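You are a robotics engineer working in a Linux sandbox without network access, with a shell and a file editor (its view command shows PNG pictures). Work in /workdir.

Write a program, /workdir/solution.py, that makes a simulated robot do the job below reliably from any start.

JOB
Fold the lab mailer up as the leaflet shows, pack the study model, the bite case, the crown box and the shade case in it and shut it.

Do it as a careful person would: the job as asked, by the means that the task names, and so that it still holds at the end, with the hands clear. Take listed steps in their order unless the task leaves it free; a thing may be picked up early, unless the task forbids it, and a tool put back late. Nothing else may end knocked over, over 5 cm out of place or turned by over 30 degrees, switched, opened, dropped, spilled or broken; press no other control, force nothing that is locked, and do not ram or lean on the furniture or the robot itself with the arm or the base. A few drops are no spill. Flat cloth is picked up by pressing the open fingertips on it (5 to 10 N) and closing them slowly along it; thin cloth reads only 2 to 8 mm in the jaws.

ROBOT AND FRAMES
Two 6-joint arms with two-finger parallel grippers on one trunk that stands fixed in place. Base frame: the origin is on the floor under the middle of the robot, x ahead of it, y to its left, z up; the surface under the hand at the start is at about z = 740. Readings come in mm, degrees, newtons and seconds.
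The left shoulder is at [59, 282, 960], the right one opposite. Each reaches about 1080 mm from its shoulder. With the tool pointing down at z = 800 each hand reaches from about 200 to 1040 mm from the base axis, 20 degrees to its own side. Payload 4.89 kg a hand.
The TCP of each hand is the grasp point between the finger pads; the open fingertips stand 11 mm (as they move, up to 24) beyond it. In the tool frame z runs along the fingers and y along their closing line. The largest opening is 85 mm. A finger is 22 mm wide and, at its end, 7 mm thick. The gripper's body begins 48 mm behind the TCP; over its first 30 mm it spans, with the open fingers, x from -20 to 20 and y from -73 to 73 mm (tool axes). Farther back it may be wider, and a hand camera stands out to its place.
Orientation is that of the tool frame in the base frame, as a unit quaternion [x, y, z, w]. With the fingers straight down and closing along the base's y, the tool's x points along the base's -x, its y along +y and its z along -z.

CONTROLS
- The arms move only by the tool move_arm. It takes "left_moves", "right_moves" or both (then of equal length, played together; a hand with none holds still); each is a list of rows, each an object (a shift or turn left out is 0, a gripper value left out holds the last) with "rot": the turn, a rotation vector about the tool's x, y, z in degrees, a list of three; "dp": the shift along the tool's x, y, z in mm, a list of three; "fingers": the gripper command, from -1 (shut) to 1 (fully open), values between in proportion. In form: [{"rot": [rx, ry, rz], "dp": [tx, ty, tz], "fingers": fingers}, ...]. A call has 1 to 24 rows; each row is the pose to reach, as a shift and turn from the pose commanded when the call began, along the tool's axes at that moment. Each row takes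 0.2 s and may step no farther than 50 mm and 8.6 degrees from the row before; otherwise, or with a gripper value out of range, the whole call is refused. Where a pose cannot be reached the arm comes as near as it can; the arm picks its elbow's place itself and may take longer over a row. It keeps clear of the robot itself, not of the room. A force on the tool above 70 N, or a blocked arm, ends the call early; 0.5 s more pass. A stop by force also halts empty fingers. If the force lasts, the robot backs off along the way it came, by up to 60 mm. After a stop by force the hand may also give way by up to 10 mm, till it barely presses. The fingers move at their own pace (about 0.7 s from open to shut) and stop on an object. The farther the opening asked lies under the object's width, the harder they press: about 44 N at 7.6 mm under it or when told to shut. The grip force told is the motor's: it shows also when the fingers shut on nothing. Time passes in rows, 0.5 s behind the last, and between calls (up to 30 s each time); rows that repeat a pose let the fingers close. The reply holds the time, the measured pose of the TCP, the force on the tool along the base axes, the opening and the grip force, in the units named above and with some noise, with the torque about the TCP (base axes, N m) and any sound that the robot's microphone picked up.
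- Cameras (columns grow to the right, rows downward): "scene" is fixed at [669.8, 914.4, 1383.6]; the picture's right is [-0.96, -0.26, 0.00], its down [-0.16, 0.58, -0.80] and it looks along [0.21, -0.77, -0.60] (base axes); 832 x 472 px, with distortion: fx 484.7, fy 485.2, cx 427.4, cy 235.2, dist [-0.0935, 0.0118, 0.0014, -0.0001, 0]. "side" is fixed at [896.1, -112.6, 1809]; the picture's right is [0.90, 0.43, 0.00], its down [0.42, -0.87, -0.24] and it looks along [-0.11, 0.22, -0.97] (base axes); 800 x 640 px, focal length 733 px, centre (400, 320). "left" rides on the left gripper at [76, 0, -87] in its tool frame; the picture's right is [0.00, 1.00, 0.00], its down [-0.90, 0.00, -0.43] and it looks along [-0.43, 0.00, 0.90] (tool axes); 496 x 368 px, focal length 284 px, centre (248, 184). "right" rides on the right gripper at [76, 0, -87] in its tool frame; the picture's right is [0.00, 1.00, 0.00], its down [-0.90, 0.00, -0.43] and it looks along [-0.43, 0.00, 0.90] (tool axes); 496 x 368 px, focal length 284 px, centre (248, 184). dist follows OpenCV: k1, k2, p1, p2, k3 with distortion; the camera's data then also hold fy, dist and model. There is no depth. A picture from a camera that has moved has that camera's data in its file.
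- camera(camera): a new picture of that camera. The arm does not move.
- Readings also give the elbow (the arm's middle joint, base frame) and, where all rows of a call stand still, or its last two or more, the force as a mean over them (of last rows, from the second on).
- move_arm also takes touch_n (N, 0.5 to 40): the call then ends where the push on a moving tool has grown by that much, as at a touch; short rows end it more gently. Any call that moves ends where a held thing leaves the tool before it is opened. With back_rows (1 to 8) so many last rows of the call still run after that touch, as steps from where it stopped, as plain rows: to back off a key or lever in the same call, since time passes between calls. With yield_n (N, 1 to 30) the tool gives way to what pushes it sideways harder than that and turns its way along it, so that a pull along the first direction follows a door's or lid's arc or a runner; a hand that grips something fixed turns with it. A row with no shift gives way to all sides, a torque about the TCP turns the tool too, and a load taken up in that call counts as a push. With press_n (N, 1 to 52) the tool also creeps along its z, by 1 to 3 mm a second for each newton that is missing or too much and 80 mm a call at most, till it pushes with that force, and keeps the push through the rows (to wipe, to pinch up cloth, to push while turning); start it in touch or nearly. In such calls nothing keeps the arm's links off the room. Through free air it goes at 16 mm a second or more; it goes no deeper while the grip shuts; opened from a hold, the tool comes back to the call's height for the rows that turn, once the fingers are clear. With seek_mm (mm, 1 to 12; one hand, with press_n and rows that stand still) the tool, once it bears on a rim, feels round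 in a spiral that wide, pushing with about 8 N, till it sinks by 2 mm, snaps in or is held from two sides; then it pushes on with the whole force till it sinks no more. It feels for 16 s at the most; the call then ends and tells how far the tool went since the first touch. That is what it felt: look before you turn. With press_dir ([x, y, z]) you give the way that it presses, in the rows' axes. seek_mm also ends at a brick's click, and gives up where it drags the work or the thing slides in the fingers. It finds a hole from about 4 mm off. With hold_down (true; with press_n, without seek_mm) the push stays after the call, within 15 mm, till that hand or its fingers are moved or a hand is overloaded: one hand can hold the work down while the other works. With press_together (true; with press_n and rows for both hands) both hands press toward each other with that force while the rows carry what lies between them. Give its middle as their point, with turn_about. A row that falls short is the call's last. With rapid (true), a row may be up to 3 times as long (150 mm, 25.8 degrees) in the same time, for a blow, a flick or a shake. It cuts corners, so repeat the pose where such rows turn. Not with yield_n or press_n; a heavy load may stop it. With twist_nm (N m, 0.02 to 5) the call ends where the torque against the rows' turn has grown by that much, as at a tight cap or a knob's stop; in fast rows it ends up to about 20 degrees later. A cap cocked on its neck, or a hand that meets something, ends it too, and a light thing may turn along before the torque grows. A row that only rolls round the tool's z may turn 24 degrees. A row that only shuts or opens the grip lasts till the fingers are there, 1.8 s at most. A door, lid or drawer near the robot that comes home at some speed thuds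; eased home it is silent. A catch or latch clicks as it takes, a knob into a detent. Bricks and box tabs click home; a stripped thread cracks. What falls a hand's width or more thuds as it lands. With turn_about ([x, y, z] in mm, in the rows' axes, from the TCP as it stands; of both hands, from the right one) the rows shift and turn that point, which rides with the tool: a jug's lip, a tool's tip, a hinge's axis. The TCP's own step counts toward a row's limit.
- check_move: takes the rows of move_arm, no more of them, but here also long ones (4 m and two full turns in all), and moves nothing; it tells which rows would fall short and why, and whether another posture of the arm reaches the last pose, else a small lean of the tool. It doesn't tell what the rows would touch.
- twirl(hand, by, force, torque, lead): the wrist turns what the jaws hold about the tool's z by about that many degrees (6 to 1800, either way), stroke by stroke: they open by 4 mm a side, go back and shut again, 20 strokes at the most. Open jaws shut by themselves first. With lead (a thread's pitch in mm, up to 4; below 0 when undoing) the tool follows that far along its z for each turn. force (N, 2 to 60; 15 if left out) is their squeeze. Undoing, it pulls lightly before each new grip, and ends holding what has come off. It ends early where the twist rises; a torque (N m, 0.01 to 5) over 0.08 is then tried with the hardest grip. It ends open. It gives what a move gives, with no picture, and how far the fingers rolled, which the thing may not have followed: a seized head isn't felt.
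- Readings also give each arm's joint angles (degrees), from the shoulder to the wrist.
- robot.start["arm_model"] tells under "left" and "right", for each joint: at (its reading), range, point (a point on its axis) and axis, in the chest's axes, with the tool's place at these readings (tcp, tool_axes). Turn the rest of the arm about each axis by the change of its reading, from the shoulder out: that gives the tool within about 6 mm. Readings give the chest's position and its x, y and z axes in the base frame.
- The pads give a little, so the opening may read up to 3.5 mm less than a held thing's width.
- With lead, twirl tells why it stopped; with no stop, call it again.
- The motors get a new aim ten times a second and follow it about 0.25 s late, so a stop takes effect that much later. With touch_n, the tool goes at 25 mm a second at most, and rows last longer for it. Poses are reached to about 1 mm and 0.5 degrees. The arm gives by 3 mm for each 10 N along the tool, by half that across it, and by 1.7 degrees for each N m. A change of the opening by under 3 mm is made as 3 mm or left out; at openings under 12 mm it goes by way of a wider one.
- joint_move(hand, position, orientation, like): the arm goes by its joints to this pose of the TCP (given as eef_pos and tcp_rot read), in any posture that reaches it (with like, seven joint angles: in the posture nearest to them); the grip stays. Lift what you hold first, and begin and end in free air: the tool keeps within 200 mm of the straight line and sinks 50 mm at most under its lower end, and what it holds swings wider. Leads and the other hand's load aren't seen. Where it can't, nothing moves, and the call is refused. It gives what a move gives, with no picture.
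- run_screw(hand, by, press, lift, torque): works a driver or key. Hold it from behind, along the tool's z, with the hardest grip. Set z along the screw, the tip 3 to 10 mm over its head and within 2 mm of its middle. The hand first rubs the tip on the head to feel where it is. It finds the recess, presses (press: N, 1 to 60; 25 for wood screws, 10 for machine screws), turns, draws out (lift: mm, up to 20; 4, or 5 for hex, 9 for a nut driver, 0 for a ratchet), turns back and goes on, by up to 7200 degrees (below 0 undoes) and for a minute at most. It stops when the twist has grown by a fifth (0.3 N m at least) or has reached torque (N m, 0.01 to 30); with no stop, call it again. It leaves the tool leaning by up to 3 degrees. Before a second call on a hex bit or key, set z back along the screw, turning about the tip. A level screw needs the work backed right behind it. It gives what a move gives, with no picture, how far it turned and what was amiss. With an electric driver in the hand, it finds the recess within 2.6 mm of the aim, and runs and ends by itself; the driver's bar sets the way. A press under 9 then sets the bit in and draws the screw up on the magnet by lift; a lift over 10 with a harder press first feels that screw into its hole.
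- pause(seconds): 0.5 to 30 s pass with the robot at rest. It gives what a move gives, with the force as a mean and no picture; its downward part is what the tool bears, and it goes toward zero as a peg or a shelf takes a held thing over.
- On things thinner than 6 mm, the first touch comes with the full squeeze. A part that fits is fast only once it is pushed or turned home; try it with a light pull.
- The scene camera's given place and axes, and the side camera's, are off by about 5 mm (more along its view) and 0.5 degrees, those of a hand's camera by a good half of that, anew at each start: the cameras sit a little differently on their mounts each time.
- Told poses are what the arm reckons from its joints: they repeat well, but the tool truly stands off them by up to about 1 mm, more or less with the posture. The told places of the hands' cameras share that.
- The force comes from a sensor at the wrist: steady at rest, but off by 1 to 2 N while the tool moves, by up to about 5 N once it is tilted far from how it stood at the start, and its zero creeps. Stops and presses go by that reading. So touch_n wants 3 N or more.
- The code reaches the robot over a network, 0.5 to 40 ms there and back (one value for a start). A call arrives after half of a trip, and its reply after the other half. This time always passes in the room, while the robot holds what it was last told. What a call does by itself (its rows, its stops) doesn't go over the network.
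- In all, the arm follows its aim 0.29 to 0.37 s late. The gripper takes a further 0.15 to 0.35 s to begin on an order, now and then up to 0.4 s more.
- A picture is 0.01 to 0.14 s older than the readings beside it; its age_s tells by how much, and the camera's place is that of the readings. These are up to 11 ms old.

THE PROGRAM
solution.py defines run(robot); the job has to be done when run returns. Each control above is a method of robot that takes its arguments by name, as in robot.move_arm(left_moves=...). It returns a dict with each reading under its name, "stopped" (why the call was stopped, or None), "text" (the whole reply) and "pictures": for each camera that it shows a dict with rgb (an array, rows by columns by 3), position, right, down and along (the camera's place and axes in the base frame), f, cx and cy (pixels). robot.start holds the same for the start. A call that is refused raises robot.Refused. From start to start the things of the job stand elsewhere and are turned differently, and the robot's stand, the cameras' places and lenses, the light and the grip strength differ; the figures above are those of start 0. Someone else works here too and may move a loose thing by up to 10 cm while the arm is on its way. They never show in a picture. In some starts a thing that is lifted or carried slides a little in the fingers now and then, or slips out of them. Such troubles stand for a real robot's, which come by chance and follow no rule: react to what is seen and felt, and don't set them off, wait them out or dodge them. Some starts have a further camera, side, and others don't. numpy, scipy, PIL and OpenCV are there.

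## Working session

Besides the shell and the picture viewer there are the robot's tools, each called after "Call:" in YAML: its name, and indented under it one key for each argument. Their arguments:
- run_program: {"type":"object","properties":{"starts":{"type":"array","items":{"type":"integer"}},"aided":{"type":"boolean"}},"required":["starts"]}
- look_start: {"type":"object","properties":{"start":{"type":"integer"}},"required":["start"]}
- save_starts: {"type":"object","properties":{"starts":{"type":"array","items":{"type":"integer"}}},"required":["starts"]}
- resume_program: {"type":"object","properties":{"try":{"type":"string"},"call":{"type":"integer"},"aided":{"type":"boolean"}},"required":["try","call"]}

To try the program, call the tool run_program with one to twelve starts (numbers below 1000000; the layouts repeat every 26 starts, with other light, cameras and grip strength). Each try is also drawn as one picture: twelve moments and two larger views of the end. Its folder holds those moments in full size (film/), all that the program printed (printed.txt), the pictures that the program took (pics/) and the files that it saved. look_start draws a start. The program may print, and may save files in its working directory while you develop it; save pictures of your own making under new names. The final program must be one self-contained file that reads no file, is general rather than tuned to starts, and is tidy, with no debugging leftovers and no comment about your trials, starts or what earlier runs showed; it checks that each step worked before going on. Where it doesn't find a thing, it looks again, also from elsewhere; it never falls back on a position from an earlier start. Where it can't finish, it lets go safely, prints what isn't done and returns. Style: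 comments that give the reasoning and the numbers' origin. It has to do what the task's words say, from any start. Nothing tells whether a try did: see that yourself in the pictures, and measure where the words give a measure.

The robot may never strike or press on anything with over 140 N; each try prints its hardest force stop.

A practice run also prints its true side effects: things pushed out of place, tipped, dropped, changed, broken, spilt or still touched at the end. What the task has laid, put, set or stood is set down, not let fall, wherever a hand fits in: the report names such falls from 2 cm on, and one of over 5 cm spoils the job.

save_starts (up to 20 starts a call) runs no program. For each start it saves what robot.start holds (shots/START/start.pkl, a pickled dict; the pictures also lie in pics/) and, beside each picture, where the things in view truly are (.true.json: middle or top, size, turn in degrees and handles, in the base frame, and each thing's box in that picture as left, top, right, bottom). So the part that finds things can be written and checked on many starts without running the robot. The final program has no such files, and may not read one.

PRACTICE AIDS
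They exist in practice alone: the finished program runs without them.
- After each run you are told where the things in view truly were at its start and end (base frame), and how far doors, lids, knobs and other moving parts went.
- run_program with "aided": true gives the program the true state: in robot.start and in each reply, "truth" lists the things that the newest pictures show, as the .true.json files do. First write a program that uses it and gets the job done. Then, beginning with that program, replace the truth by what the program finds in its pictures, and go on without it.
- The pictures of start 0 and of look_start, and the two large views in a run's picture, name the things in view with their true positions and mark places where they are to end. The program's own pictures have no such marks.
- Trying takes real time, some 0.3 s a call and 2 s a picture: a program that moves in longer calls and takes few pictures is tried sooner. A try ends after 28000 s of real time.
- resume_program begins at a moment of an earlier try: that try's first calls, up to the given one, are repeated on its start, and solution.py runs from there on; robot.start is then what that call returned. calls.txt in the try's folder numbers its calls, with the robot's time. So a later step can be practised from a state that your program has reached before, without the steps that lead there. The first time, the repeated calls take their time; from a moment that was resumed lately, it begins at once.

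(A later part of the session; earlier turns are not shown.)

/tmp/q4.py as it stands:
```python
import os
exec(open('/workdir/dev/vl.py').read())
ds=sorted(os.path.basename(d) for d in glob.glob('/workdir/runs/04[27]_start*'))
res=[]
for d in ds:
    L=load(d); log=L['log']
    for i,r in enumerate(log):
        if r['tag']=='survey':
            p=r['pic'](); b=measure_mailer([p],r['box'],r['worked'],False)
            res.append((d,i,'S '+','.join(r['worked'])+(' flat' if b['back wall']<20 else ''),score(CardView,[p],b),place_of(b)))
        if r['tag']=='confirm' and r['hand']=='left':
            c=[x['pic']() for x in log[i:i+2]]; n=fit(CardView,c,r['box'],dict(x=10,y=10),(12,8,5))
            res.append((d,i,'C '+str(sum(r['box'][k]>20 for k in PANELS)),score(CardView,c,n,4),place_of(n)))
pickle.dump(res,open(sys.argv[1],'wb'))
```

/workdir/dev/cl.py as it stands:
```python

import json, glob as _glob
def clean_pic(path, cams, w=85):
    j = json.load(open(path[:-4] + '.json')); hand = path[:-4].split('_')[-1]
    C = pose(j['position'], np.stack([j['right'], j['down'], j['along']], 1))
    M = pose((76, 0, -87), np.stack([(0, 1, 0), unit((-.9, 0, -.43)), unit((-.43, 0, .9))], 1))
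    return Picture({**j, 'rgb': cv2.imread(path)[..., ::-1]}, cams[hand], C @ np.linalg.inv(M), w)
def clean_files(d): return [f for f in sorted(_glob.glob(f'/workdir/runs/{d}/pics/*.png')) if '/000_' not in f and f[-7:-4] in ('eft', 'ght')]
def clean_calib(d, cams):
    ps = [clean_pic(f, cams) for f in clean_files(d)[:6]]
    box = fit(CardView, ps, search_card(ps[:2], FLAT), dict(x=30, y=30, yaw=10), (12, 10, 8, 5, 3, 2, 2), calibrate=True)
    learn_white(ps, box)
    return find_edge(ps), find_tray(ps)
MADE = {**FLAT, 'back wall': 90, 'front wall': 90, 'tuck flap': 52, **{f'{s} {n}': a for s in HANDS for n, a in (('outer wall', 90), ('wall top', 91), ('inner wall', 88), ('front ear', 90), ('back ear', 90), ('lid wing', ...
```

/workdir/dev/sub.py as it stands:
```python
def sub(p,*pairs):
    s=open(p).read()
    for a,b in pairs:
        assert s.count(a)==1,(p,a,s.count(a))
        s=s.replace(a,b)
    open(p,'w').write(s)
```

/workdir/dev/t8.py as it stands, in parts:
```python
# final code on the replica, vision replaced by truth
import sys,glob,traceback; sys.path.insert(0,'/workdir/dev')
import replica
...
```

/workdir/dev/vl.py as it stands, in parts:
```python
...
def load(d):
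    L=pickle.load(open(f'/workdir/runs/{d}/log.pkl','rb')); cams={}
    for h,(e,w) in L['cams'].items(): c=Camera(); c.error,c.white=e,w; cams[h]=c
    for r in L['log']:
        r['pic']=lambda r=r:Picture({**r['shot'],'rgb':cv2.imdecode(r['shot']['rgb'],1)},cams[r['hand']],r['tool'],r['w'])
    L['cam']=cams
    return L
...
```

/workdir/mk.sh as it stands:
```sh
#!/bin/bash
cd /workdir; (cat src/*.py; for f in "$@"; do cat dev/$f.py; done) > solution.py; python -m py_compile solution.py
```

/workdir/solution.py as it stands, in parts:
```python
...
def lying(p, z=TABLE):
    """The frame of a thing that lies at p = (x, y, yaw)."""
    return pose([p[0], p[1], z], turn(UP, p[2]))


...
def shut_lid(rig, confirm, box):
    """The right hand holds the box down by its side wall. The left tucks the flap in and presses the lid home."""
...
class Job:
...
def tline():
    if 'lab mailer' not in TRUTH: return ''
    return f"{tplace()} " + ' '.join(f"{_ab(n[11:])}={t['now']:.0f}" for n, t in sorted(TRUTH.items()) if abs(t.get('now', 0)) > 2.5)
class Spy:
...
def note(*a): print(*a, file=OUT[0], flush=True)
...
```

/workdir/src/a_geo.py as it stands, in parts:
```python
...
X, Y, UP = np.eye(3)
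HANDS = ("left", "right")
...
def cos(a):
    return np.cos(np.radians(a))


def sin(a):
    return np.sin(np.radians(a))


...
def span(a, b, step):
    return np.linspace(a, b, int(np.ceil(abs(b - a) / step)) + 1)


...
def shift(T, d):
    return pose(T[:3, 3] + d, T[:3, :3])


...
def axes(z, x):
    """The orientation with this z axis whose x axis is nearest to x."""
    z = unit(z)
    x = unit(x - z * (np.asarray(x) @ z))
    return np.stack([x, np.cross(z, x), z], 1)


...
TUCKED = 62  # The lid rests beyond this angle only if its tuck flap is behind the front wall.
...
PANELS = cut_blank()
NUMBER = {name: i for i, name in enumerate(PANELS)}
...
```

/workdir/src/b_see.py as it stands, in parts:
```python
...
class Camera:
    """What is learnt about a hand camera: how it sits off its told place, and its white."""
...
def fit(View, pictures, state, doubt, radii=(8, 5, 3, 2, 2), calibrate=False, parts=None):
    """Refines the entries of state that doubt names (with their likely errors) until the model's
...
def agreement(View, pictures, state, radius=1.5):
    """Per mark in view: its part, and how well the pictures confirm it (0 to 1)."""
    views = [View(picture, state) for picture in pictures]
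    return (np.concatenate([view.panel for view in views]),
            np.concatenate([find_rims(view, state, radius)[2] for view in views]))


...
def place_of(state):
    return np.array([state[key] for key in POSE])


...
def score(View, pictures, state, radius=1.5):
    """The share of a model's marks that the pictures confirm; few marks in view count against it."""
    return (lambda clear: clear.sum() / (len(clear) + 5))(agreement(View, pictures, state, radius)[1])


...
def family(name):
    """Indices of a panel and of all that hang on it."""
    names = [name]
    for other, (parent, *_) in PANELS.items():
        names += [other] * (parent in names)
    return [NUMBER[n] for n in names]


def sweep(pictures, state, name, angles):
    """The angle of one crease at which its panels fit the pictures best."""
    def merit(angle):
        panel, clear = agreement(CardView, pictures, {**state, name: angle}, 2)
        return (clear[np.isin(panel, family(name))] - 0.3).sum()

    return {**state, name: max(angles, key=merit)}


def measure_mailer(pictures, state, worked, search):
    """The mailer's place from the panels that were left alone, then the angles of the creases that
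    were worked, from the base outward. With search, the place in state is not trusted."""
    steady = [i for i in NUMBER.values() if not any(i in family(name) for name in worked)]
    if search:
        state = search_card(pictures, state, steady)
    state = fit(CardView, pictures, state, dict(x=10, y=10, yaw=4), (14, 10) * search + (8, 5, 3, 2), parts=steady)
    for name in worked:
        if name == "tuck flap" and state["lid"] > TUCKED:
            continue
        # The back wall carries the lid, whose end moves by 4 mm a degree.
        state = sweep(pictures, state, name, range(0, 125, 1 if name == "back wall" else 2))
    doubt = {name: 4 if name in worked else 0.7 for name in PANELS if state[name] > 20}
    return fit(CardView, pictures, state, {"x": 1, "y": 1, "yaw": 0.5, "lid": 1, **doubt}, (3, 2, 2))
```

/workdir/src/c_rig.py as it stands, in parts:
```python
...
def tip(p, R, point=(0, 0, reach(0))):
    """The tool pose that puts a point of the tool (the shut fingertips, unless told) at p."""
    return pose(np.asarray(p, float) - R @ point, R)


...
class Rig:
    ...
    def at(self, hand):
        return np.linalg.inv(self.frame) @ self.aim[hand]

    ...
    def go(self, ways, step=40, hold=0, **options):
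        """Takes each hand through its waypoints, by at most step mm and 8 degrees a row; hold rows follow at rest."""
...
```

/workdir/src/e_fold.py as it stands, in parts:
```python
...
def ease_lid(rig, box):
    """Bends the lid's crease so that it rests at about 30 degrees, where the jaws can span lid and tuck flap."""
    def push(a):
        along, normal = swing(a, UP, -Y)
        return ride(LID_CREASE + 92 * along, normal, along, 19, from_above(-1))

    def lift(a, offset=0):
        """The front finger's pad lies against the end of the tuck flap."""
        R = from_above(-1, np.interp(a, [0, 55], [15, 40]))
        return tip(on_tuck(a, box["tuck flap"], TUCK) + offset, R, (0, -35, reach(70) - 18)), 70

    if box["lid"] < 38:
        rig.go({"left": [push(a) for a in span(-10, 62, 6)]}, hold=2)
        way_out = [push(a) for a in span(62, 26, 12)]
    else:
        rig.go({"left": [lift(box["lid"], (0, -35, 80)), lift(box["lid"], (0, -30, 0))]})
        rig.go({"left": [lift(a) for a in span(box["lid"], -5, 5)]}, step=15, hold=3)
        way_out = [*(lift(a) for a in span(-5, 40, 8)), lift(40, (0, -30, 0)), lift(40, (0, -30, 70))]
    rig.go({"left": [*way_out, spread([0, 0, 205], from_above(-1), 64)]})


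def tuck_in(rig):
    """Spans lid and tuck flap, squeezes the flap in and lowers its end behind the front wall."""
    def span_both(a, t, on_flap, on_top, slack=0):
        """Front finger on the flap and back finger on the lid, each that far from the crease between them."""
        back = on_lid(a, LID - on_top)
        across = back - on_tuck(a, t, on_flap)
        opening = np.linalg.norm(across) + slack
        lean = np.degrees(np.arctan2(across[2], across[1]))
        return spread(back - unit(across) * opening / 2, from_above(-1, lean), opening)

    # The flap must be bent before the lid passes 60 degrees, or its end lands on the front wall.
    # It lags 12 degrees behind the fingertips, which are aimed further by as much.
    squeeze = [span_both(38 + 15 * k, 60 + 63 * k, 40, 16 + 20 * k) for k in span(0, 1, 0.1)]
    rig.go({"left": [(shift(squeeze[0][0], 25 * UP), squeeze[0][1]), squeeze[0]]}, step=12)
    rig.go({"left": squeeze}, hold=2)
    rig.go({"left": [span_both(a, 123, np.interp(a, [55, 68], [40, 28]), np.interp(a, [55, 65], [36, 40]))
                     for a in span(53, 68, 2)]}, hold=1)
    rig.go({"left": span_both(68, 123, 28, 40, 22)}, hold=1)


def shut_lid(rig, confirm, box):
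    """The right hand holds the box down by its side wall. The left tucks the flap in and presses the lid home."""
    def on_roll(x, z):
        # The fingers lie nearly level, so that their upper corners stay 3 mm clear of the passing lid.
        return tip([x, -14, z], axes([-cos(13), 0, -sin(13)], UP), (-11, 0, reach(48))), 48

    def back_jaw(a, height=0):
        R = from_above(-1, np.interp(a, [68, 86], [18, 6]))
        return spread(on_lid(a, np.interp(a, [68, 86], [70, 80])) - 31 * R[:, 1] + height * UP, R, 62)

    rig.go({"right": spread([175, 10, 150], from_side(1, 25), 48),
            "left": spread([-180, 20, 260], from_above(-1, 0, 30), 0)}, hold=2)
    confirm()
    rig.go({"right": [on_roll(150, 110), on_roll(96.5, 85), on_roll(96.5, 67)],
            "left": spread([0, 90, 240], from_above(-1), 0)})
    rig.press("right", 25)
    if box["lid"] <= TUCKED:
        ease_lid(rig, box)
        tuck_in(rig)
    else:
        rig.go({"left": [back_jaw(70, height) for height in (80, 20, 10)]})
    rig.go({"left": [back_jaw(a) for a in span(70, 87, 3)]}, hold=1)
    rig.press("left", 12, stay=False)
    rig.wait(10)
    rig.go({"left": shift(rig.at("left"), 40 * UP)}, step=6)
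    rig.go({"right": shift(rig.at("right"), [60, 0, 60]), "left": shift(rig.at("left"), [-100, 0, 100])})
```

```bash
cd /workdir && sed -E 's/(L|R)(BE|FE|IW|OW|WT)=[0-9]+ //g; s/ tcp.*//' runs/050_start140/trace.txt | cut -c1-200
```

```text
[1] t=766 clear:1337  [674. 174. -92.] LLW=100 RLW=103 TF=44 | F [ 0.9  0.1 -0.5] [0.7 0.8 0. ] w 84.7 47.5 0.0
[2] t=768 survey:1380  [674. 174. -92.] FW=91 LLW=100 lid=54 RLW=103 TF=44 | F [ 1.3  0.5 -0.3] [ 0.9  0.6 -0.7] w 84.7 47.5 0.1
[4] t=773 survey:1380  [674. 174. -92.] BW=91 FW=91 LLW=100 lid=54 RLW=103 TF=44 | F [ 1.3 -1.3 -1.1] [ 1.2  0.6 -0.9] w 84.7 47.5 0.1
[6] t=781 survey:1380  [674. 174. -92.] BW=91 FW=91 LLW=100 lid=54 RLW=103 TF=44 | F [ 0.6  0.3 -0.7] [ 0.6  0.6 -0.5] w 84.7 47.5 0.1
[8] t=788 survey:1380  [674. 174. -92.] BW=91 FW=91 LLW=100 lid=54 RLW=103 TF=44 | F [ 0.8  0.9 -0.6] [ 0.6  0.4 -0.5] w 84.7 47.5 0.0
* [9] survey x4 q=0.73 [669.  174.8 -91.6] err [-5.   0.8  0.4] lid=56/54 TF=47/44
[10] t=794 clear:1337  [674. 174. -92.] BW=91 FW=91 LLW=100 lid=54 RLW=103 TF=44 | F [ 1.1  0.1 -0.7] [ 0.5  0.9 -0.4] w 84.7 47.5 0.1
[11] t=798 shut_lid:1206  [674. 174. -92.] BW=91 FW=91 LLW=100 lid=54 RLW=103 TF=44 | F [ 0.1 -0.6 -1.4] [-0.5  0.  -6.3] w 0.0 47.5 0.0
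* [13] confirm shut_lid q=0.77
[14] t=802 shut_lid:1209  [674. 174. -92.] BW=91 FW=91 LLW=100 lid=54 RLW=103 TF=44 | F [0.6 0.1 0. ] [-0.4 -0.3 -7.2] w 0.0 47.5 0.2
* [15] shut_lid:1211 ['the right forearm leant on something, up to 75 N', 'hardest press of base, trunk or arm so far: 74 N', 'stopped in row 4 (right hand): the arm was blocked (forearm on something 
[15] t=804 shut_lid:1211 touch [674. 174. -92.] BW=91 FW=91 LLW=100 lid=54 RLW=103 TF=44 | F [ 0.5  0.4 -0.3] [ 0.3  0.  -8.3] w 0.0 47.5 0.1
* [16] let_go:1570 ['hardest press of base, trunk or arm so far: 74 N']
[16] t=806 let_go:1570  [674. 174. -92.] BW=91 FW=91 LLW=100 lid=54 RLW=103 TF=44 | F [ 0.9  0.4 -0.5] [-0.1 -0.3 -8.5] w 0.0 47.5 0.1
* [17] let_go:1570 ['hardest press of base, trunk or arm so far: 74 N']
[17] t=807 let_go:1570  [674. 174. -92.] BW=91 FW=91 LLW=100 lid=54 RLW=103 TF=44 | F [ 0.7  0.3 -0.4] [-0.3  0.2 -7.3] w 0.0 47.5 0.1
* [18] clear:1336 ['hardest press of base, trunk or arm so far: 74 N']
[18] t=808 clear:1336  [674. 174. -92.] BW=91 FW=91 LLW=100 lid=54 RLW=103 TF=44 | F [ 0.9 -0.1 -0.3] [-0.5  0.2 -8. ] w 0.0 47.5 0.0
* [19] clear:1337 ['hardest press of base, trunk or arm so far: 74 N']
[19] t=812 clear:1337  [674. 174. -92.] BW=91 FW=91 LLW=100 lid=54 RLW=103 TF=44 | F [ 1.2 -0.1 -0.5] [ 0.5  0.6 -0.8] w 0.0 47.5 0.0
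* [20] survey:1380 ['hardest press of base, trunk or arm so far: 74 N']
[20] t=814 survey:1380  [674. 174. -92.] BW=91 FW=91 LLW=100 lid=54 RLW=103 TF=44 | F [ 0.6  0.6 -0.1] [ 0.6  0.5 -0.8] w 84.7 47.5 0.0
* [21] survey x1 q=0.82 [670.2 174.9 -91.4] err [-3.8  0.9  0.6] lid=56/54 TF=46/44
* [22] clear:1337 ['hardest press of base, trunk or arm so far: 74 N']
[22] t=819 clear:1337  [674. 174. -92.] BW=91 FW=91 LLW=100 lid=54 RLW=103 TF=44 | F [ 1.  -0.1 -0.6] [ 0.1  0.6 -0.2] w 84.7 47.5 0.1
* [23] shut_lid:1206 ['hardest press of base, trunk or arm so far: 74 N']
[23] t=823 shut_lid:1206  [674. 174. -92.] BW=91 FW=91 LLW=100 lid=54 RLW=103 TF=44 | F [ 0.1 -1.  -1.4] [-0.3  0.5 -6.5] w 0.0 47.5 0.0
* [25] confirm shut_lid q=0.78
* [26] shut_lid:1209 ['hardest press of base, trunk or arm so far: 74 N']
[26] t=827 shut_lid:1209  [674. 174. -92.] BW=91 FW=91 LLW=100 lid=54 RLW=103 TF=44 | F [0.3 0.5 0. ] [ 0.1 -0.1 -7.7] w 0.0 47.5 0.1
* [27] shut_lid:1211 ['the right forearm leant on something, up to 72 N', 'hardest press of base, trunk or arm so far: 74 N', 'stopped in row 4 (right hand): the arm was blocked (forearm on something 
[27] t=828 shut_lid:1211 touch [674. 174. -92.] BW=91 FW=91 LLW=100 lid=54 RLW=103 TF=44 | F [ 0.7  0.3 -0.1] [-0.5 -0.7 -7.2] w 0.0 47.5 0.1
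* [28] let_go:1570 ['the right forearm leant on something, up to 14 N', 'hardest press of base, trunk or arm so far: 74 N']
[28] t=830 let_go:1570  [674. 174. -92.] BW=91 FW=91 LLW=100 lid=54 RLW=103 TF=44 | F [ 0.7  0.3 -0.1] [-0.2 -0.3 -8.4] w 0.0 47.5 0.0
* [29] let_go:1570 ['hardest press of base, trunk or arm so far: 74 N']
[29] t=831 let_go:1570  [674. 174. -92.] BW=91 FW=91 LLW=100 lid=54 RLW=103 TF=44 | F [0.6 0.4 0. ] [-0.4  0.1 -7.3] w 0.0 47.5 0.1
* [30] clear:1336 ['hardest press of base, trunk or arm so far: 74 N']
[30] t=832 clear:1336  [674. 174. -92.] BW=91 FW=91 LLW=100 lid=54 RLW=103 TF=44 | F [ 0.6  0.6 -0.2] [-0.3 -0.8 -7.9] w 0.0 47.5 0.1
* [31] clear:1337 ['hardest press of base, trunk or arm so far: 74 N']
[31] t=836 clear:1337  [674. 174. -92.] BW=91 FW=91 LLW=100 lid=54 RLW=103 TF=44 | F [ 1.4 -0.2 -0.1] [ 1.1  0.7 -0.5] w 0.0 47.5 0.1
* [32] survey:1380 ['hardest press of base, trunk or arm so far: 74 N']
[32] t=838 survey:1380  [674. 174. -92.] BW=91 FW=91 LLW=100 lid=54 RLW=103 TF=44 | F [ 0.6  0.1 -0.8] [ 0.7  1.  -1.1] w 85.1 47.5 0.0
* [34] survey:1380 ['hardest press of base, trunk or arm so far: 74 N']
[34] t=846 survey:1380  [674. 174. -92.] BW=91 FW=91 LLW=100 lid=54 RLW=103 TF=44 | F [ 0.4 -0.2 -0.5] [ 0.4  0.9 -0.2] w 85.1 47.5 0.0
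* [36] survey:1380 ['hardest press of base, trunk or arm so far: 74 N']
[36] t=856 survey:1380  [674. 174. -92.] BW=91 FW=91 LLW=100 lid=54 RLW=103 TF=44 | F [ 0.5  0.5 -0.3] [ 0.7  1.1 -0.1] w 85.1 47.5 0.0
* [38] survey:1380 ['hardest press of base, trunk or arm so far: 74 N']
[38] t=870 survey:1380  [674. 174. -92.] BW=91 FW=91 LLW=100 lid=54 RLW=103 TF=44 | F [0.8 0.2 0.5] [ 0.5  0.6 -0.3] w 85.1 47.5 0.1
```

```bash
cd /workdir; cat > /tmp/e7.py <<'EOF'
import sys; sys.path.insert(0,'/workdir/dev')
from sub import sub
sub('/workdir/src/e_fold.py',
('''        # The fingers lie nearly level, so that their upper corners stay 3 mm clear of the passing lid.
        return tip([x, -14, z], axes([-cos(13), 0, -sin(13)], UP)''',
'''        # At this slope the fingers' upper corners clear the passing lid by 2 mm, and the forearm the table by 20.
        return tip([x, -14, z], axes([-cos(17), 0, -sin(17)], UP)'''),
('on_roll(96.5, 85), on_roll(96.5, 67)','on_roll(97, 85), on_roll(97, 67)'))
EOF
python /tmp/e7.py; cat > /tmp/q6.py <<'EOF'
exec(open('/workdir/dev/vl.py').read()); exec(open('/workdir/dev/cl.py').read())
d='048_start140'; cams={h:Camera() for h in HANDS}; clean_calib(d,cams)
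A=[clean_pic(f,cams) for f in clean_files(d)[-4:]]; B=[clean_pic(f,cams) for f in clean_files('050_start140')[-4:]]
def mm(pictures, state, worked, search, verbose=False):
    steady = [i for i in NUMBER.values() if not any(i in family(name) for name in worked)]
    state = fit(CardView, pictures, state, dict(x=10, y=10, yaw=4), (8, 5, 3, 2), parts=steady)
    o=f'{place_of(state)}'
    for name in worked:
        if name == "tuck flap" and state["lid"] > TUCKED: continue
        state = sweep(pictures, state, name, range(0, 125, 2)); o+=f' {state[name]}'
    doubt = {name: 4 if name in worked else 0.7 for name in PANELS if state[name] > 20}
    s1= fit(CardView, pictures, state, {"x": 1, "y": 1, "yaw": 0.5, "lid": 1, **doubt}, (3, 2, 2))
    s2= fit(CardView, pictures, state, {"x": 5, "y": 5, "yaw": 2, "lid": 1, **doubt}, (8,5,3, 2, 2))
    for s in (s1,s2): o+=f" | {place_of(s)} {s['lid']:.0f} {s['tuck flap']:.0f} q={score(CardView,pictures,s):.2f}"
    print(o)
for P in (A,B):
  for k in (1,2):
    for x,lid,t,yaw in ((668,91,88,-88.4),(674,91,88,-92),(670,56,46,-91.4),(679,91,88,-90)):
        mm(P[:k],{**MADE,'x':x,'y':175,'yaw':yaw,'lid':lid,'tuck flap':t},['lid','tuck flap'],False)
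    print()
EOF
python /tmp/q6.py
```

```text
[672.  174.2 -91.7] 56 42 | [671.4 174.3 -91.5] 54 48 q=0.82 | [671.  174.3 -91.4] 55 48 q=0.82
[674.2 174.1 -91.8] 56 32 | [672.4 174.3 -91.6] 54 46 q=0.82 | [671.3 174.4 -91.5] 54 47 q=0.81
[673.  174.2 -91.6] 56 38 | [671.9 174.3 -91.5] 54 47 q=0.82 | [671.1 174.4 -91.5] 55 47 q=0.82
[674.3 174.1 -91.8] 56 32 | [672.4 174.3 -91.6] 54 46 q=0.82 | [671.3 174.4 -91.5] 54 47 q=0.81

[667.1 175.1 -91.7] 24 88 | [667.2 175.  -91.6] 24 89 q=0.33 | [667.3 175.  -91.6] 24 88 q=0.34
[678.6 174.8 -91.7] 58 28 | [677.5 174.2 -91.5] 56 34 q=0.65 | [671.7 174.6 -91.6] 55 46 q=0.86
[678.7 174.8 -91.6] 56 36 | [677.1 174.3 -91.5] 56 36 q=0.66 | [673.1 174.5 -91.7] 54 46 q=0.89
[678.7 174.8 -91.6] 58 32 | [677.3 174.3 -91.5] 56 35 q=0.65 | [673.1 174.5 -91.7] 54 46 q=0.89

[676.  173.9 -91.8] 56 32 | [675.5 173.8 -91.7] 57 34 q=0.65 | [670.9 174.2 -91.6] 55 46 q=0.83
[676.7 174.  -92.1] 56 32 | [675.9 173.8 -91.8] 57 33 q=0.65 | [671.  174.2 -91.6] 55 46 q=0.83
[676.1 173.9 -91.8] 60 30 | [675.7 173.9 -91.7] 57 32 q=0.65 | [670.9 174.2 -91.6] 55 46 q=0.82
[676.7 174.  -92. ] 56 32 | [675.9 173.8 -91.8] 57 33 q=0.65 | [671.  174.2 -91.6] 55 46 q=0.83

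[667.2 175.3 -91.6] 24 114 | [667.1 175.1 -91.7] 23 115 q=0.32 | [666.9 175.  -91.7] 23 115 q=0.32
[678.5 175.  -91.7] 58 30 | [677.1 174.2 -91.5] 57 34 q=0.66 | [671.4 174.5 -91.6] 55 45 q=0.86
[678.5 175.  -91.6] 56 34 | [676.9 174.3 -91.5] 56 35 q=0.66 | [671.4 174.5 -91.6] 55 46 q=0.86
[678.6 175.  -91.6] 58 30 | [677.1 174.3 -91.5] 57 34 q=0.66 | [671.4 174.5 -91.6] 55 45 q=0.86
```

```bash
cd /workdir && cat > /tmp/e8.py <<'EOF'
import sys; sys.path.insert(0,'/workdir/dev')
from sub import sub
sub('/workdir/src/b_see.py',
('''    return fit(CardView, pictures, state, {"x": 1, "y": 1, "yaw": 0.5, "lid": 1, **doubt}, (3, 2, 2))
''','''    close = fit(CardView, pictures, state, {"x": 1, "y": 1, "yaw": 0.5, "lid": 1, **doubt}, (3, 2, 2))
    # A half-open lid hides most of the steady panels, so that they may give the place several mm off.
    loose = fit(CardView, pictures, state, {"x": 5, "y": 5, "yaw": 2, "lid": 1, **doubt})
    return loose if score(CardView, pictures, loose) > score(CardView, pictures, close) + 0.08 else close
'''))
EOF
python /tmp/e8.py; python /tmp/q4.py /tmp/n2.pkl;  python - <<'EOF'
import pickle,numpy as np,collections
o,n=pickle.load(open('/tmp/n.pkl','rb')),pickle.load(open('/tmp/n2.pkl','rb'))
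for a,b in zip(o,n):
    if a[3]!=b[3]: print(a,b)
EOF
./mk.sh dbg cl r4
```

```text
(no output)
```

Call:
resume_program:
  try: "048_start140"
  call: 373
  aided: true

```text
start 140: the program crashed; ended at 849 s after 33 calls; force stops 0; side effects: none; picture: runs/051_start140/film.png
truly, at the start (base frame, mm): lab mailer middle [762.0, 183.0, 741.0], turned -76.0 degrees; study model middle [806.0, -195.0, 759.0], turned 30.0 degrees; lab mailer inside top [766.0, 184.0, 743.0], turned -76.0 degrees; bite case middle [881.0, -152.0, 758.0], turned 30.0 degrees; crown box middle [765.0, -127.0, 756.0], turned 30.0 degrees; shade case middle [843.0, -87.0, 755.0], turned 30.0 degrees; lab mailer front wall middle [678.0, 162.0, 741.0], turned to 0.0 degrees (shut 90.0, open 0.0); lab mailer left front ear middle [650.0, 279.0, 741.0], turned to -0.0 degrees (shut 90.0, open 0.0); yellow job tray middle [826.0, -145.0, 745.0], turned 30.0 degrees; lab mailer left outer wall middle [731.0, 308.0, 741.0], turned to -0.0 degrees (shut 90.0, open 0.0); lab mailer right front ear middle [708.0, 46.0, 741.0], turned to -0.0 degrees (shut 90.0, open 0.0); lab mailer left wall top middle [722.0, 341.0, 741.0], turned to 0.0 degrees (shut 90.0, open 0.0); lab mailer left inner wall middle [714.0, 373.0, 741.0], turned to 0.0 degrees (shut 90.0, open 0.0); lab mailer right outer wall middle [793.0, 58.0, 741.0], turned to -0.0 degrees (shut 90.0, open 0.0); lab mailer back wall middle [847.0, 204.0, 741.0], turned to -0.0 degrees (shut 90.0, open 0.0); lab mailer left back ear middle [816.0, 320.0, 741.0], turned to 0.0 degrees (shut 90.0, open 0.0)
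truly, at the end (base frame, mm): lab mailer middle [695.0, 173.0, 741.0], turned -92.0 degrees; study model middle [710.0, 210.0, 756.0], turned 89.0 degrees; lab mailer inside top [699.0, 173.0, 743.0], turned -92.0 degrees; bite case middle [717.0, 135.0, 755.0], turned 89.0 degrees; crown box middle [666.0, 135.0, 753.0], turned -1.0 degrees; shade case middle [663.0, 208.0, 752.0], turned 89.0 degrees; lab mailer right lid wing middle [695.0, 91.0, 829.0], turned to 103.2 degrees (shut 90.0, open 0.0); lab mailer tuck flap middle [651.0, 174.0, 885.0], turned to 45.9 degrees (shut 90.0, open 0.0); lab mailer right wall top middle [692.0, 78.0, 802.0], turned to 94.3 degrees (shut 90.0, open 0.0); lab mailer right outer wall middle [692.0, 75.0, 772.0], turned to 89.6 degrees (shut 90.0, open 0.0); lab mailer right inner wall middle [692.0, 82.0, 772.0], turned to 85.1 degrees (shut 90.0, open 0.0); lab mailer lid middle [715.0, 172.0, 843.0], turned to 42.2 degrees (shut 90.0, open 0.0); lab mailer front wall middle [639.0, 175.0, 772.0], turned to 90.6 degrees (shut 90.0, open 0.0); lab mailer left lid wing middle [701.0, 256.0, 829.0], turned to 100.1 degrees (shut 90.0, open 0.0); yellow job tray middle [826.0, -145.0, 745.0], turned 30.0 degrees; lab mailer back wall middle [751.0, 171.0, 772.0], turned to 89.9 degrees (shut 90.0, open 0.0)
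truly, parts that move: lab mailer front wall turns from 90 (shut) to 0 (open) degrees: 0 at the start, 0 to 90.8 on the way, 90.6 at the end; lab mailer left front ear turns from 90 (shut) to 0 (open) degrees: -0 at the start, -0 to -0 on the way, -0 at the end; lab mailer left outer wall turns from 90 (shut) to 0 (open) degrees: -0 at the start, -0 to 89.6 on the way, 89.6 at the end; lab mailer right front ear turns from 90 (shut) to 0 (open) degrees: -0 at the start, -0 to -0 on the way, -0 at the end; lab mailer left wall top turns from 90 (shut) to 0 (open) degrees: 0 at the start, 0 to 91.4 on the way, 91.4 at the end; lab mailer left inner wall turns from 90 (shut) to 0 (open) degrees: 0 at the start, 0 to 87.9 on the way, 87.9 at the end; lab mailer right outer wall turns from 90 (shut) to 0 (open) degrees: -0 at the start, -0 to 89.6 on the way, 89.6 at the end; lab mailer back wall turns from 90 (shut) to 0 (open) degrees: -0 at the start, -0 to 91.2 on the way, 89.9 at the end
Traceback (most recent call last):
  File "solution.py", line 1686, in run
    job.shut(); job.clear()
    ~~~~~~~~^^
  File "solution.py", line 1513, in shut
    self.fold(self.box_on_table, lambda rig: shut_lid(rig, self.confirm, self.box),
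    ~~~~~~~~~^^^^^^^^^^^^^^^^^^^^^^^^^^^^^^^^^^^^^^^^^^^^^^^^^^^^^^^^^^^^^^^^^^^^^^
  File "solution.py", line 1465, in fold
    self.survey(least)
    ~~~~~~~~~~~^^^^^^^
  File "solution.py", line 1646, in survey
    n = len(LOG); _survey(s, worked, hand, perhaps); p = PICS[-1]; t = tplace()
                  ~~~~~~~^^^^^^^^^^^^^^^^^^^^^^^^^^
  File "solution.py", line 1393, in survey
    raise Trouble("the mailer is nowhere to be seen as it should be")
<run_path>.Trouble: the mailer is nowhere to be seen as it should be
```

```bash
cd /workdir && sed -E 's/(L|R)(BE|FE|IW|OW|WT)=[0-9]+ //g; s/ tcp.*//' runs/051_start140/trace.txt | grep -v "'hardest" | cut -c1-200
```

```text
[1] t=766 clear:1340  [674. 174. -92.] BW=91 FW=91 LLW=100 lid=54 RLW=103 TF=44 | F [ 1.   0.  -0.1] [ 0.4  0.3 -0.3] w 84.7 47.5 0.0
[2] t=768 survey:1383  [674. 174. -92.] BW=91 FW=91 LLW=100 lid=54 RLW=103 TF=44 | F [1.4 0.3 0.1] [0.3 0.6 0.1] w 84.7 47.5 0.1
* [3] survey x1 q=0.81 [671.4 174.2 -91.7] err [-2.6  0.2  0.3] lid=54/54 TF=46/44
[4] t=771 clear:1340  [674. 174. -92.] BW=91 FW=91 LLW=100 lid=54 RLW=103 TF=44 | F [ 0.6 -0.4 -0.9] [ 0.2  0.3 -0.5] w 84.7 47.5 0.1
[5] t=775 shut_lid:1209  [674. 174. -92.] BW=91 FW=91 LLW=100 lid=54 RLW=103 TF=44 | F [ 1.  -0.9 -1.1] [-0.4  0.2 -6.2] w 0.0 47.5 0.1
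* [7] confirm shut_lid q=0.88
[8] t=780 shut_lid:1212  [674. 174. -92.] BW=91 FW=91 LLW=100 lid=54 RLW=103 TF=44 | F [ 1.3  0.2 -0.5] [ 0.2  0.1 -7.3] w 0.0 47.5 0.0
[9] t=781 shut_lid:1214  [674. 174. -92.] BW=91 FW=91 LLW=100 lid=54 RLW=103 TF=44 | F [ 1.2  0.3 -0.4] [-0.3  2.  24.9] w 0.0 48.0 0.2
[10] t=784 ease_lid:1173  [674. 174. -92.] BW=91 FW=91 LLW=100 lid=54 RLW=103 TF=44 | F [-0.1  0.3  0.8] [ 0.1  1.8 24.8] w 70.8 48.0 0.7 CB[648. 137. 753.]/0
[11] t=788 ease_lid:1174  [673. 174. -92.] BW=89 FW=91 LLW=100 RLW=103 TF=40 | F [-0.5  0.7 -0.3] [-0.3  1.5 24.9] w 70.8 48.0 0.6
[12] t=792 ease_lid:1176  [673. 174. -92.] BW=89 FW=91 LLW=100 lid=25 RLW=103 TF=42 | F [0.  0.6 0.4] [-0.7  1.7 25.7] w 64.9 48.0 0.4
[13] t=795 tuck_in:1192  [673. 174. -92.] BW=85 FW=91 LLW=100 lid=42 RLW=103 TF=46 | F [-6.7  3.2 12.5] [ 0.6  1.6 24.1] w 66.0 48.0 0.3
[14] t=798 tuck_in:1193  [674. 174. -92.] BW=86 FW=91 LLW=100 lid=52 RLW=103 TF=92 | F [-5.1  1.6  4. ] [-0.1  1.3 24.4] w 75.2 48.0 0.1 CB[649. 137. 753.]/0
[15] t=801 tuck_in:1194  [674. 174. -92.] BW=87 FW=91 LLW=100 lid=57 RLW=103 TF=89 | F [-6.2  3.1  5.6] [-0.3  1.4 24.6] w 75.9 48.0 1.1
[16] t=802 tuck_in:1196  [674. 174. -92.] BW=87 FW=91 LLW=100 lid=62 RLW=103 TF=80 | F [-4.   0.9  3.8] [-0.2  1.9 24.5] w 75.9 48.0 0.3
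[17] t=804 shut_lid:1220  [674. 174. -92.] BW=88 FW=91 LLW=100 lid=72 RLW=103 TF=54 | F [-4.6  2.7  3.5] [ 0.3  1.4 24.8] w 75.9 48.0 0.8
[18] t=806 shut_lid:1221  [674. 174. -92.] BW=87 FW=91 LLW=100 lid=75 RLW=103 TF=52 | F [-5.7  2.3  3.2] [ 0.1  1.6 24.7] w 75.7 48.0 0.7
[19] t=816 shut_lid:1222  [674. 174. -92.] BW=87 FW=91 LLW=100 lid=76 RLW=103 TF=52 | F [-4.9  2.8  2.7] [ 0.5  1.1 24.4] w 75.7 48.0 1.2
[20] t=819 shut_lid:1223  [674. 174. -92.] BW=88 FW=91 LLW=100 lid=62 RLW=103 TF=45 | F [-4.9  2.4  3.6] [ 0.3  1.4 24.7] w 68.9 48.0 0.3
* [21] shut_lid:1224 ['stopped in row 6 (left hand): the held thing left the tool; the commanded pose is now the measured one']
[21] t=821 shut_lid:1224 touch [688. 173. -92.] BW=90 FW=91 LLW=100 lid=65 RLW=103 TF=46 | F [-1.3  0.5  1.3] [ 0.2 -0.2 -8. ] w 62.0 47.5 0.1 SC[658. 207. 752.]/0 CB[661. 135. 753.]/0
[22] t=822 shut_lid:1224  [694. 173. -92.] BW=90 FW=91 LLW=100 lid=66 RLW=103 TF=46 | F [-1.   0.2  1.1] [-0.4 -0.1 -7.7] w 61.2 47.5 0.2 SC[662. 207. 752.]/0 CB[665. 135. 753.]/0
[23] t=824 shut_lid:1224  [695. 173. -92.] BW=90 FW=91 LLW=100 lid=42 RLW=103 TF=46 | F [ 0.5  0.2 -0.3] [ 0.   0.2 -7.4] w 62.0 47.5 0.1 SC[663. 208. 752.]/0 CB[666. 135. 753.]/0
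[24] t=825 clear:1339  [695. 173. -92.] BW=90 FW=91 LLW=100 lid=42 RLW=103 TF=46 | F [ 0.4 -0.1 -0.3] [-0.2 -0.2 -8. ] w 62.0 47.5 0.0
[25] t=829 clear:1340  [695. 173. -92.] BW=90 FW=91 LLW=100 lid=42 RLW=103 TF=46 | F [ 1.1 -0.4 -0.9] [ 0.6  0.8 -0.7] w 62.0 47.5 0.0
[26] t=831 survey:1383  [695. 173. -92.] BW=90 FW=91 LLW=100 lid=42 RLW=103 TF=46 | F [1.  0.6 0.1] [ 0.7  0.1 -0.1] w 85.1 47.5 0.1
[28] t=836 survey:1383  [695. 173. -92.] BW=90 FW=91 LLW=100 lid=42 RLW=103 TF=46 | F [ 1.  -0.7 -0.5] [ 0.8  0.4 -0.4] w 85.1 47.5 0.1
[30] t=842 survey:1383  [695. 173. -92.] BW=90 FW=91 LLW=100 lid=42 RLW=103 TF=46 | F [ 0.8  0.7 -0.9] [ 1.1  0.8 -0.6] w 85.1 47.5 0.1
[32] t=848 survey:1383  [695. 173. -92.] BW=90 FW=91 LLW=100 lid=42 RLW=103 TF=46 | F [ 0.8  0.7 -0.3] [ 0.7  0.3 -0.5] w 85.1 47.5 0.0
```

```bash
cd /workdir && cat > /tmp/e9.py <<'EOF'
import sys; sys.path.insert(0,'/workdir/dev')
from sub import sub
sub('/workdir/src/b_see.py',
('''    def merit(angle):
        panel, clear = agreement(CardView, pictures, {**state, name: angle}, 2)
        return (clear[np.isin(panel, family(name))] - 0.3).sum()

    return {**state, name: max(angles, key=merit)}
''','''    def bent(angle):
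        # The tuck flap stands out as its crease holds it, until the lid takes it behind the front wall.
        flap = np.interp(angle, [TUCKED, TUCKED + 1, 90], [50, 103, 88]) if name == "lid" else state["tuck flap"]
        return {**state, "tuck flap": flap, name: angle}

    def merit(guess):
        panel, clear = agreement(CardView, pictures, guess, 2)
        return (clear[np.isin(panel, family(name))] - 0.3).sum()

    return max(map(bent, angles), key=merit)
'''))
sub('/workdir/src/e_fold.py',
('''span(box["lid"], -5, 5)]}, step=15, hold=3)
        way_out = [*(lift(a) for a in span(-5, 40, 8))''','''span(box["lid"], 0, 5)]}, step=15, hold=3)
        way_out = [*(lift(a) for a in span(0, 40, 8))'''),
('''    # The flap must be bent before''','''    # The back finger sets the lid's angle first, so that the front one lands on the flap and not before its end.
    first, opening = span_both(30, 35, 44, 16)
    rig.go({"left": [(shift(first, [0, 15, 25]), opening), first, *(span_both(37, t, 44, 16) for t in (35, 48, 60))]},
           step=10)
    # The flap must be bent before'''),
('''    squeeze = [span_both(38 + 15 * k, 60 + 63 * k, 40, 16 + 20 * k) for k in span(0, 1, 0.1)]
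    rig.go({"left": [(shift(squeeze[0][0], 25 * UP), squeeze[0][1]), squeeze[0]]}, step=12)
    rig.go({"left": squeeze}, hold=2)
''','''    rig.go({"left": [span_both(37 + 15 * k, 60 + 63 * k, 44 - 4 * k, 16 + 20 * k) for k in span(0, 1, 0.1)]}, hold=2)
'''),
('span(53, 68, 2)','span(52, 68, 2)'),
('''    rig.go({"right": shift(rig.at("right"), [60, 0, 60]), "left": shift(rig.at("left"), [-100, 0, 100])})
''','''    rig.go({"left": shift(rig.at("left"), [-100, 0, 100])})
    rig.go({"right": shift(rig.at("right"), [60, 0, 60])})
'''))
EOF
python /tmp/e9.py; ./mk.sh dbg cl r4; cat > dev/tr.sh <<'EOF'
sed -E 's/(L|R)(BE|FE|IW|OW|WT)=[0-9]+ //g; s/ tcp.*//; s/(SC|CB|BC|SM)\[.*//' $(ls -d /workdir/runs/* | tail -1)/trace.txt | grep -v "'hardest" | grep -E "${1:-.}" | cut -c1-180
EOF
chmod +x dev/tr.sh
```

```text
(no output)
```

Call:
resume_program:
  try: "048_start140"
  call: 373
  aided: true

```text
start 140: the program ran to its end; ended at 835 s after 29 calls; force stops 0; side effects: none; picture: runs/052_start140/film.png
truly, at the start (base frame, mm): lab mailer middle [762.0, 183.0, 741.0], turned -76.0 degrees; study model middle [806.0, -195.0, 759.0], turned 30.0 degrees; lab mailer inside top [766.0, 184.0, 743.0], turned -76.0 degrees; bite case middle [881.0, -152.0, 758.0], turned 30.0 degrees; crown box middle [765.0, -127.0, 756.0], turned 30.0 degrees; shade case middle [843.0, -87.0, 755.0], turned 30.0 degrees; lab mailer front wall middle [678.0, 162.0, 741.0], turned to 0.0 degrees (shut 90.0, open 0.0); lab mailer left front ear middle [650.0, 279.0, 741.0], turned to -0.0 degrees (shut 90.0, open 0.0); yellow job tray middle [826.0, -145.0, 745.0], turned 30.0 degrees; lab mailer left outer wall middle [731.0, 308.0, 741.0],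 turned to -0.0 degrees (shut 90.0, open 0.0); lab mailer right front ear middle [708.0, 46.0, 741.0], turned to -0.0 degrees (shut 90.0, open 0.0); lab mailer left wall top middle [722.0, 341.0, 741.0], turned to 0.0 degrees (shut 90.0, open 0.0); lab mailer left inner wall middle [714.0, 373.0, 741.0], turned to 0.0 degrees (shut 90.0, open 0.0); lab mailer right outer wall middle [793.0, 58.0, 741.0], turned to -0.0 degrees (shut 90.0, open 0.0); lab mailer back wall middle [847.0, 204.0, 741.0], turned to -0.0 degrees (shut 90.0, open 0.0); lab mailer left back ear middle [816.0, 320.0, 741.0], turned to 0.0 degrees (shut 90.0, open 0.0)
truly, at the end (base frame, mm): lab mailer middle [673.0, 174.0, 741.0], turned -92.0 degrees; lab mailer right wall top middle [671.0, 79.0, 802.0], turned to 94.2 degrees (shut 90.0, open 0.0); lab mailer left wall top middle [676.0, 269.0, 802.0], turned to 91.4 degrees (shut 90.0, open 0.0); lab mailer right outer wall middle [671.0, 75.0, 772.0], turned to 89.6 degrees (shut 90.0, open 0.0); lab mailer left outer wall middle [676.0, 272.0, 772.0], turned to 89.6 degrees (shut 90.0, open 0.0); lab mailer right inner wall middle [671.0, 82.0, 772.0], turned to 85.1 degrees (shut 90.0, open 0.0); lab mailer right lid wing middle [672.0, 92.0, 778.0], turned to 103.2 degrees (shut 90.0, open 0.0); lab mailer left lid wing middle [676.0, 257.0, 778.0], turned to 100.2 degrees (shut 90.0, open 0.0); lab mailer left inner wall middle [676.0, 265.0, 772.0], turned to 87.9 degrees (shut 90.0, open 0.0); lab mailer lid middle [674.0, 174.0, 800.0], turned to 91.1 degrees (shut 90.0, open 0.0); lab mailer front wall middle [616.0, 175.0, 772.0], turned to 89.2 degrees (shut 90.0, open 0.0); lab mailer tuck flap middle [619.0, 175.0, 771.0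], turned to 88.5 degrees (shut 90.0, open 0.0); lab mailer back wall middle [729.0, 172.0, 772.0], turned to 91.2 degrees (shut 90.0, open 0.0); yellow job tray middle [826.0, -145.0, 745.0], turned 30.0 degrees
truly, parts that move: lab mailer front wall turns from 90 (shut) to 0 (open) degrees: 0 at the start, 0 to 90.8 on the way, 89.2 at the end; lab mailer left front ear turns from 90 (shut) to 0 (open) degrees: -0 at the start, -0 to -0 on the way, -0 at the end; lab mailer left outer wall turns from 90 (shut) to 0 (open) degrees: -0 at the start, -0 to 89.6 on the way, 89.6 at the end; lab mailer right front ear turns from 90 (shut) to 0 (open) degrees: -0 at the start, -0 to -0 on the way, -0 at the end; lab mailer left wall top turns from 90 (shut) to 0 (open) degrees: 0 at the start, 0 to 91.4 on the way, 91.4 at the end; lab mailer left inner wall turns from 90 (shut) to 0 (open) degrees: 0 at the start, 0 to 87.9 on the way, 87.9 at the end; lab mailer right outer wall turns from 90 (shut) to 0 (open) degrees: -0 at the start, -0 to 89.6 on the way, 89.6 at the end; lab mailer back wall turns from 90 (shut) to 0 (open) degrees: -0 at the start, -0 to 91.3 on the way, 91.2 at the end
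```

```bash
cd /workdir && dev/tr.sh 'ease|tuck_in|shut_lid|^\*'; cat > dev/r5.py <<'EOF'

def run(robot):
    job = Job(Spy(robot)); rig = job.rig
    rig.frame = lying(np.array([668, 174, -89]) + OFF)
    shut_lid(rig, lambda: None, MADE)
    note('* end', tline())
EOF
./mk.sh dbg cl r5; echo "OFF = (4, 1.5, 0.6)" >> solution.py
```

```text
* [3] survey x1 q=0.80 [672.8 174.1 -91.7] err [-1.2  0.1  0.3] lid=53/54 TF=46/44
[5] t=775 shut_lid:1216  [674. 174. -92.] BW=91 FW=91 LLW=100 lid=54 RLW=103 TF=44 | F [ 1.  -0.7 -1.2] [-0.4  0.  -6.3] w 0.0 47.5 0.1
* [7] confirm shut_lid q=0.91
[8] t=779 shut_lid:1219  [674. 174. -92.] BW=91 FW=91 LLW=100 lid=54 RLW=103 TF=44 | F [ 1.   0.  -0.1] [ 0.2 -0.2 -7. ] w 0.0 47.5 0.0
[9] t=781 shut_lid:1221  [674. 174. -92.] BW=91 FW=91 LLW=100 lid=54 RLW=103 TF=44 | F [ 1.2 -0.2 -0.2] [ 0.6  2.4 25. ] w 0.0 48.0 0.4
[10] t=784 ease_lid:1178  [673. 174. -92.] BW=91 FW=91 LLW=100 lid=54 RLW=103 TF=44 | F [-0.2 -0.4  0.8] [ 0.   2.3 25.4] w 70.0 48.0 0.6 
[11] t=788 ease_lid:1179  [673. 174. -92.] BW=89 FW=91 LLW=100 lid=3 RLW=103 TF=39 | F [-0.8 -0.3 -0.4] [ 0.1  2.3 25.4] w 70.4 48.0 0.5
[12] t=791 ease_lid:1181  [673. 174. -92.] BW=89 FW=91 LLW=100 lid=26 RLW=103 TF=40 | F [ 0.6  0.4 -0.8] [-0.6  2.5 25.2] w 64.0 48.0 0.4
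[13] t=795 tuck_in:1196  [673. 174. -92.] BW=90 FW=91 LLW=100 lid=40 RLW=103 TF=54 | F [ 1.1 -0.2  1. ] [ 0.3  1.7 25.3] w 53.9 48.0 0.6
* [14] tuck_in:1200 ['stopped in row 13 (left hand): the held thing left the tool; the commanded pose is now the measured one']
[14] t=799 tuck_in:1200 touch [673. 174. -92.] BW=89 FW=91 LLW=100 lid=54 RLW=103 TF=115 | F [-3.2 -0.2  1.4] [ 0.   1.9 25.3] w 39.6 48.4 0.3
[15] t=800 tuck_in:1200  [673. 174. -92.] BW=88 FW=91 LLW=100 lid=55 RLW=103 TF=115 | F [-5.3  1.7  3.3] [ 0.4  2.3 25.3] w 40.0 48.4 0.4
[16] t=803 tuck_in:1201  [673. 174. -92.] BW=89 FW=91 LLW=100 lid=68 RLW=103 TF=115 | F [-2.2  1.6  3. ] [-0.1  1.8 24.9] w 38.1 48.4 0.4
[17] t=804 tuck_in:1203  [673. 174. -92.] BW=90 FW=90 LLW=100 lid=69 RLW=103 TF=103 | F [0.6 0.2 0.2] [ 0.   1.7 25.4] w 58.3 48.4 0.7
[18] t=807 shut_lid:1227  [673. 174. -92.] BW=91 FW=89 LLW=100 lid=85 RLW=103 TF=94 | F [2.2 0.5 3.2] [-0.1  1.8 25.1] w 63.1 48.4 0.8
[19] t=808 shut_lid:1228  [673. 174. -92.] BW=91 FW=89 LLW=100 lid=91 RLW=103 TF=88 | F [ 0.6 -0.5  1.8] [-0.1  1.7 25.3] w 62.7 48.4 1.2 
[20] t=819 shut_lid:1229  [673. 174. -92.] BW=91 FW=89 LLW=100 lid=91 RLW=103 TF=88 | F [ 0.6 -0.5  1.2] [ 0.1  1.5 25.4] w 62.5 48.4 0.9
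[21] t=821 shut_lid:1230  [673. 174. -92.] BW=91 FW=89 LLW=100 lid=91 RLW=103 TF=88 | F [ 0.4  0.3 -0.9] [-0.2  1.3 25. ] w 62.5 48.4 0.6
[22] t=822 shut_lid:1231  [673. 174. -92.] BW=91 FW=89 LLW=100 lid=91 RLW=103 TF=88 | F [-0.1  0.  -0.5] [ 0.   0.8 25.1] w 62.5 48.4 1.2
[23] t=824 shut_lid:1232  [673. 174. -92.] BW=91 FW=89 LLW=100 lid=91 RLW=103 TF=88 | F [ 0.1 -0.3 -0.5] [-0.5  0.  -7.6] w 62.5 47.5 0.1
[24] t=825 shut_lid:1232  [673. 174. -92.] BW=91 FW=89 LLW=100 lid=91 RLW=103 TF=88 | F [-0.2  0.4 -0.9] [ 0.   0.2 -7.9] w 62.5 47.5 0.1
* [28] survey x1 q=0.92 [672.2 174.3 -91.7] err [-0.8  0.3  0.3] lid=92/91 TF=89/88
* end [673. 174. -92.] BW=91 FW=89 LLW=100 lid=91 RLW=103 TF=88
```

Call:
resume_program:
  try: "048_start140"
  call: 348
  aided: true

```text
start 140: the program ran to its end; ended at 741 s after 18 calls; force stops 0; side effects: none; picture: runs/053_start140/film.png
truly, at the start (base frame, mm): lab mailer middle [762.0, 183.0, 741.0], turned -76.0 degrees; study model middle [806.0, -195.0, 759.0], turned 30.0 degrees; lab mailer inside top [766.0, 184.0, 743.0], turned -76.0 degrees; bite case middle [881.0, -152.0, 758.0], turned 30.0 degrees; crown box middle [765.0, -127.0, 756.0], turned 30.0 degrees; shade case middle [843.0, -87.0, 755.0], turned 30.0 degrees; lab mailer front wall middle [678.0, 162.0, 741.0], turned to 0.0 degrees (shut 90.0, open 0.0); lab mailer left front ear middle [650.0, 279.0, 741.0], turned to -0.0 degrees (shut 90.0, open 0.0); yellow job tray middle [826.0, -145.0, 745.0], turned 30.0 degrees; lab mailer left outer wall middle [731.0, 308.0, 741.0], turned to -0.0 degrees (shut 90.0, open 0.0); lab mailer right front ear middle [708.0, 46.0, 741.0], turned to -0.0 degrees (shut 90.0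, open 0.0); lab mailer left wall top middle [722.0, 341.0, 741.0], turned to 0.0 degrees (shut 90.0, open 0.0); lab mailer left inner wall middle [714.0, 373.0, 741.0], turned to 0.0 degrees (shut 90.0, open 0.0); lab mailer right outer wall middle [793.0, 58.0, 741.0], turned to -0.0 degrees (shut 90.0, open 0.0); lab mailer back wall middle [847.0, 204.0, 741.0], turned to -0.0 degrees (shut 90.0, open 0.0); lab mailer left back ear middle [816.0, 320.0, 741.0], turned to 0.0 degrees (shut 90.0, open 0.0)
truly, at the end (base frame, mm): lab mailer middle [668.0, 174.0, 741.0], turned -89.0 degrees; study model middle [684.0, 210.0, 756.0], turned 92.0 degrees; lab mailer inside top [672.0, 174.0, 743.0], turned -89.0 degrees; bite case middle [695.0, 138.0, 755.0], turned 92.0 degrees; crown box middle [645.0, 136.0, 753.0], turned 2.0 degrees; shade case middle [638.0, 205.0, 752.0], turned 92.0 degrees; lab mailer right wall top middle [670.0, 79.0, 802.0], turned to 93.4 degrees (shut 90.0, open 0.0); lab mailer right outer wall middle [670.0, 76.0, 772.0], turned to 89.6 degrees (shut 90.0, open 0.0); lab mailer right inner wall middle [670.0, 83.0, 772.0], turned to 85.9 degrees (shut 90.0, open 0.0); lab mailer right front ear middle [638.0, 78.0, 771.0], turned to 89.5 degrees (shut 90.0, open 0.0); lab mailer right lid wing middle [670.0, 92.0, 778.0], turned to 103.3 degrees (shut 90.0, open 0.0); lab mailer left wall top middle [666.0, 269.0, 802.0], turned to 91.4 degrees (shut 90.0, open 0.0); lab mailer left lid wing middle [667.0, 257.0, 778.0], turned to 100.2 degrees (shut 90.0, open 0.0); lab mailer left outer wall middle [666.0, 273.0, 772.0], turned to 89.6 degrees (shut 90.0, open 0.0); lab mailer left inner wall middle [666.0, 266.0, 772.0], turned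 to 87.9 degrees (shut 90.0, open 0.0); lab mailer lid middle [668.0, 174.0, 800.0], turned to 91.3 degrees (shut 90.0, open 0.0)
truly, parts that move: lab mailer front wall turns from 90 (shut) to 0 (open) degrees: 0 at the start, 0 to 89.5 on the way, 89.3 at the end; lab mailer left front ear turns from 90 (shut) to 0 (open) degrees: -0 at the start, -0 to 89.5 on the way, 89.5 at the end; lab mailer left outer wall turns from 90 (shut) to 0 (open) degrees: -0 at the start, -0 to 89.6 on the way, 89.6 at the end; lab mailer right front ear turns from 90 (shut) to 0 (open) degrees: -0 at the start, -0 to 89.5 on the way, 89.5 at the end; lab mailer left wall top turns from 90 (shut) to 0 (open) degrees: 0 at the start, 0 to 91.5 on the way, 91.4 at the end; lab mailer left inner wall turns from 90 (shut) to 0 (open) degrees: 0 at the start, 0 to 87.9 on the way, 87.9 at the end; lab mailer right outer wall turns from 90 (shut) to 0 (open) degrees: -0 at the start, -0 to 89.6 on the way, 89.6 at the end; lab mailer back wall turns from 90 (shut) to 0 (open) degrees: -0 at the start, -0 to 91.1 on the way, 91.1 at the end
```

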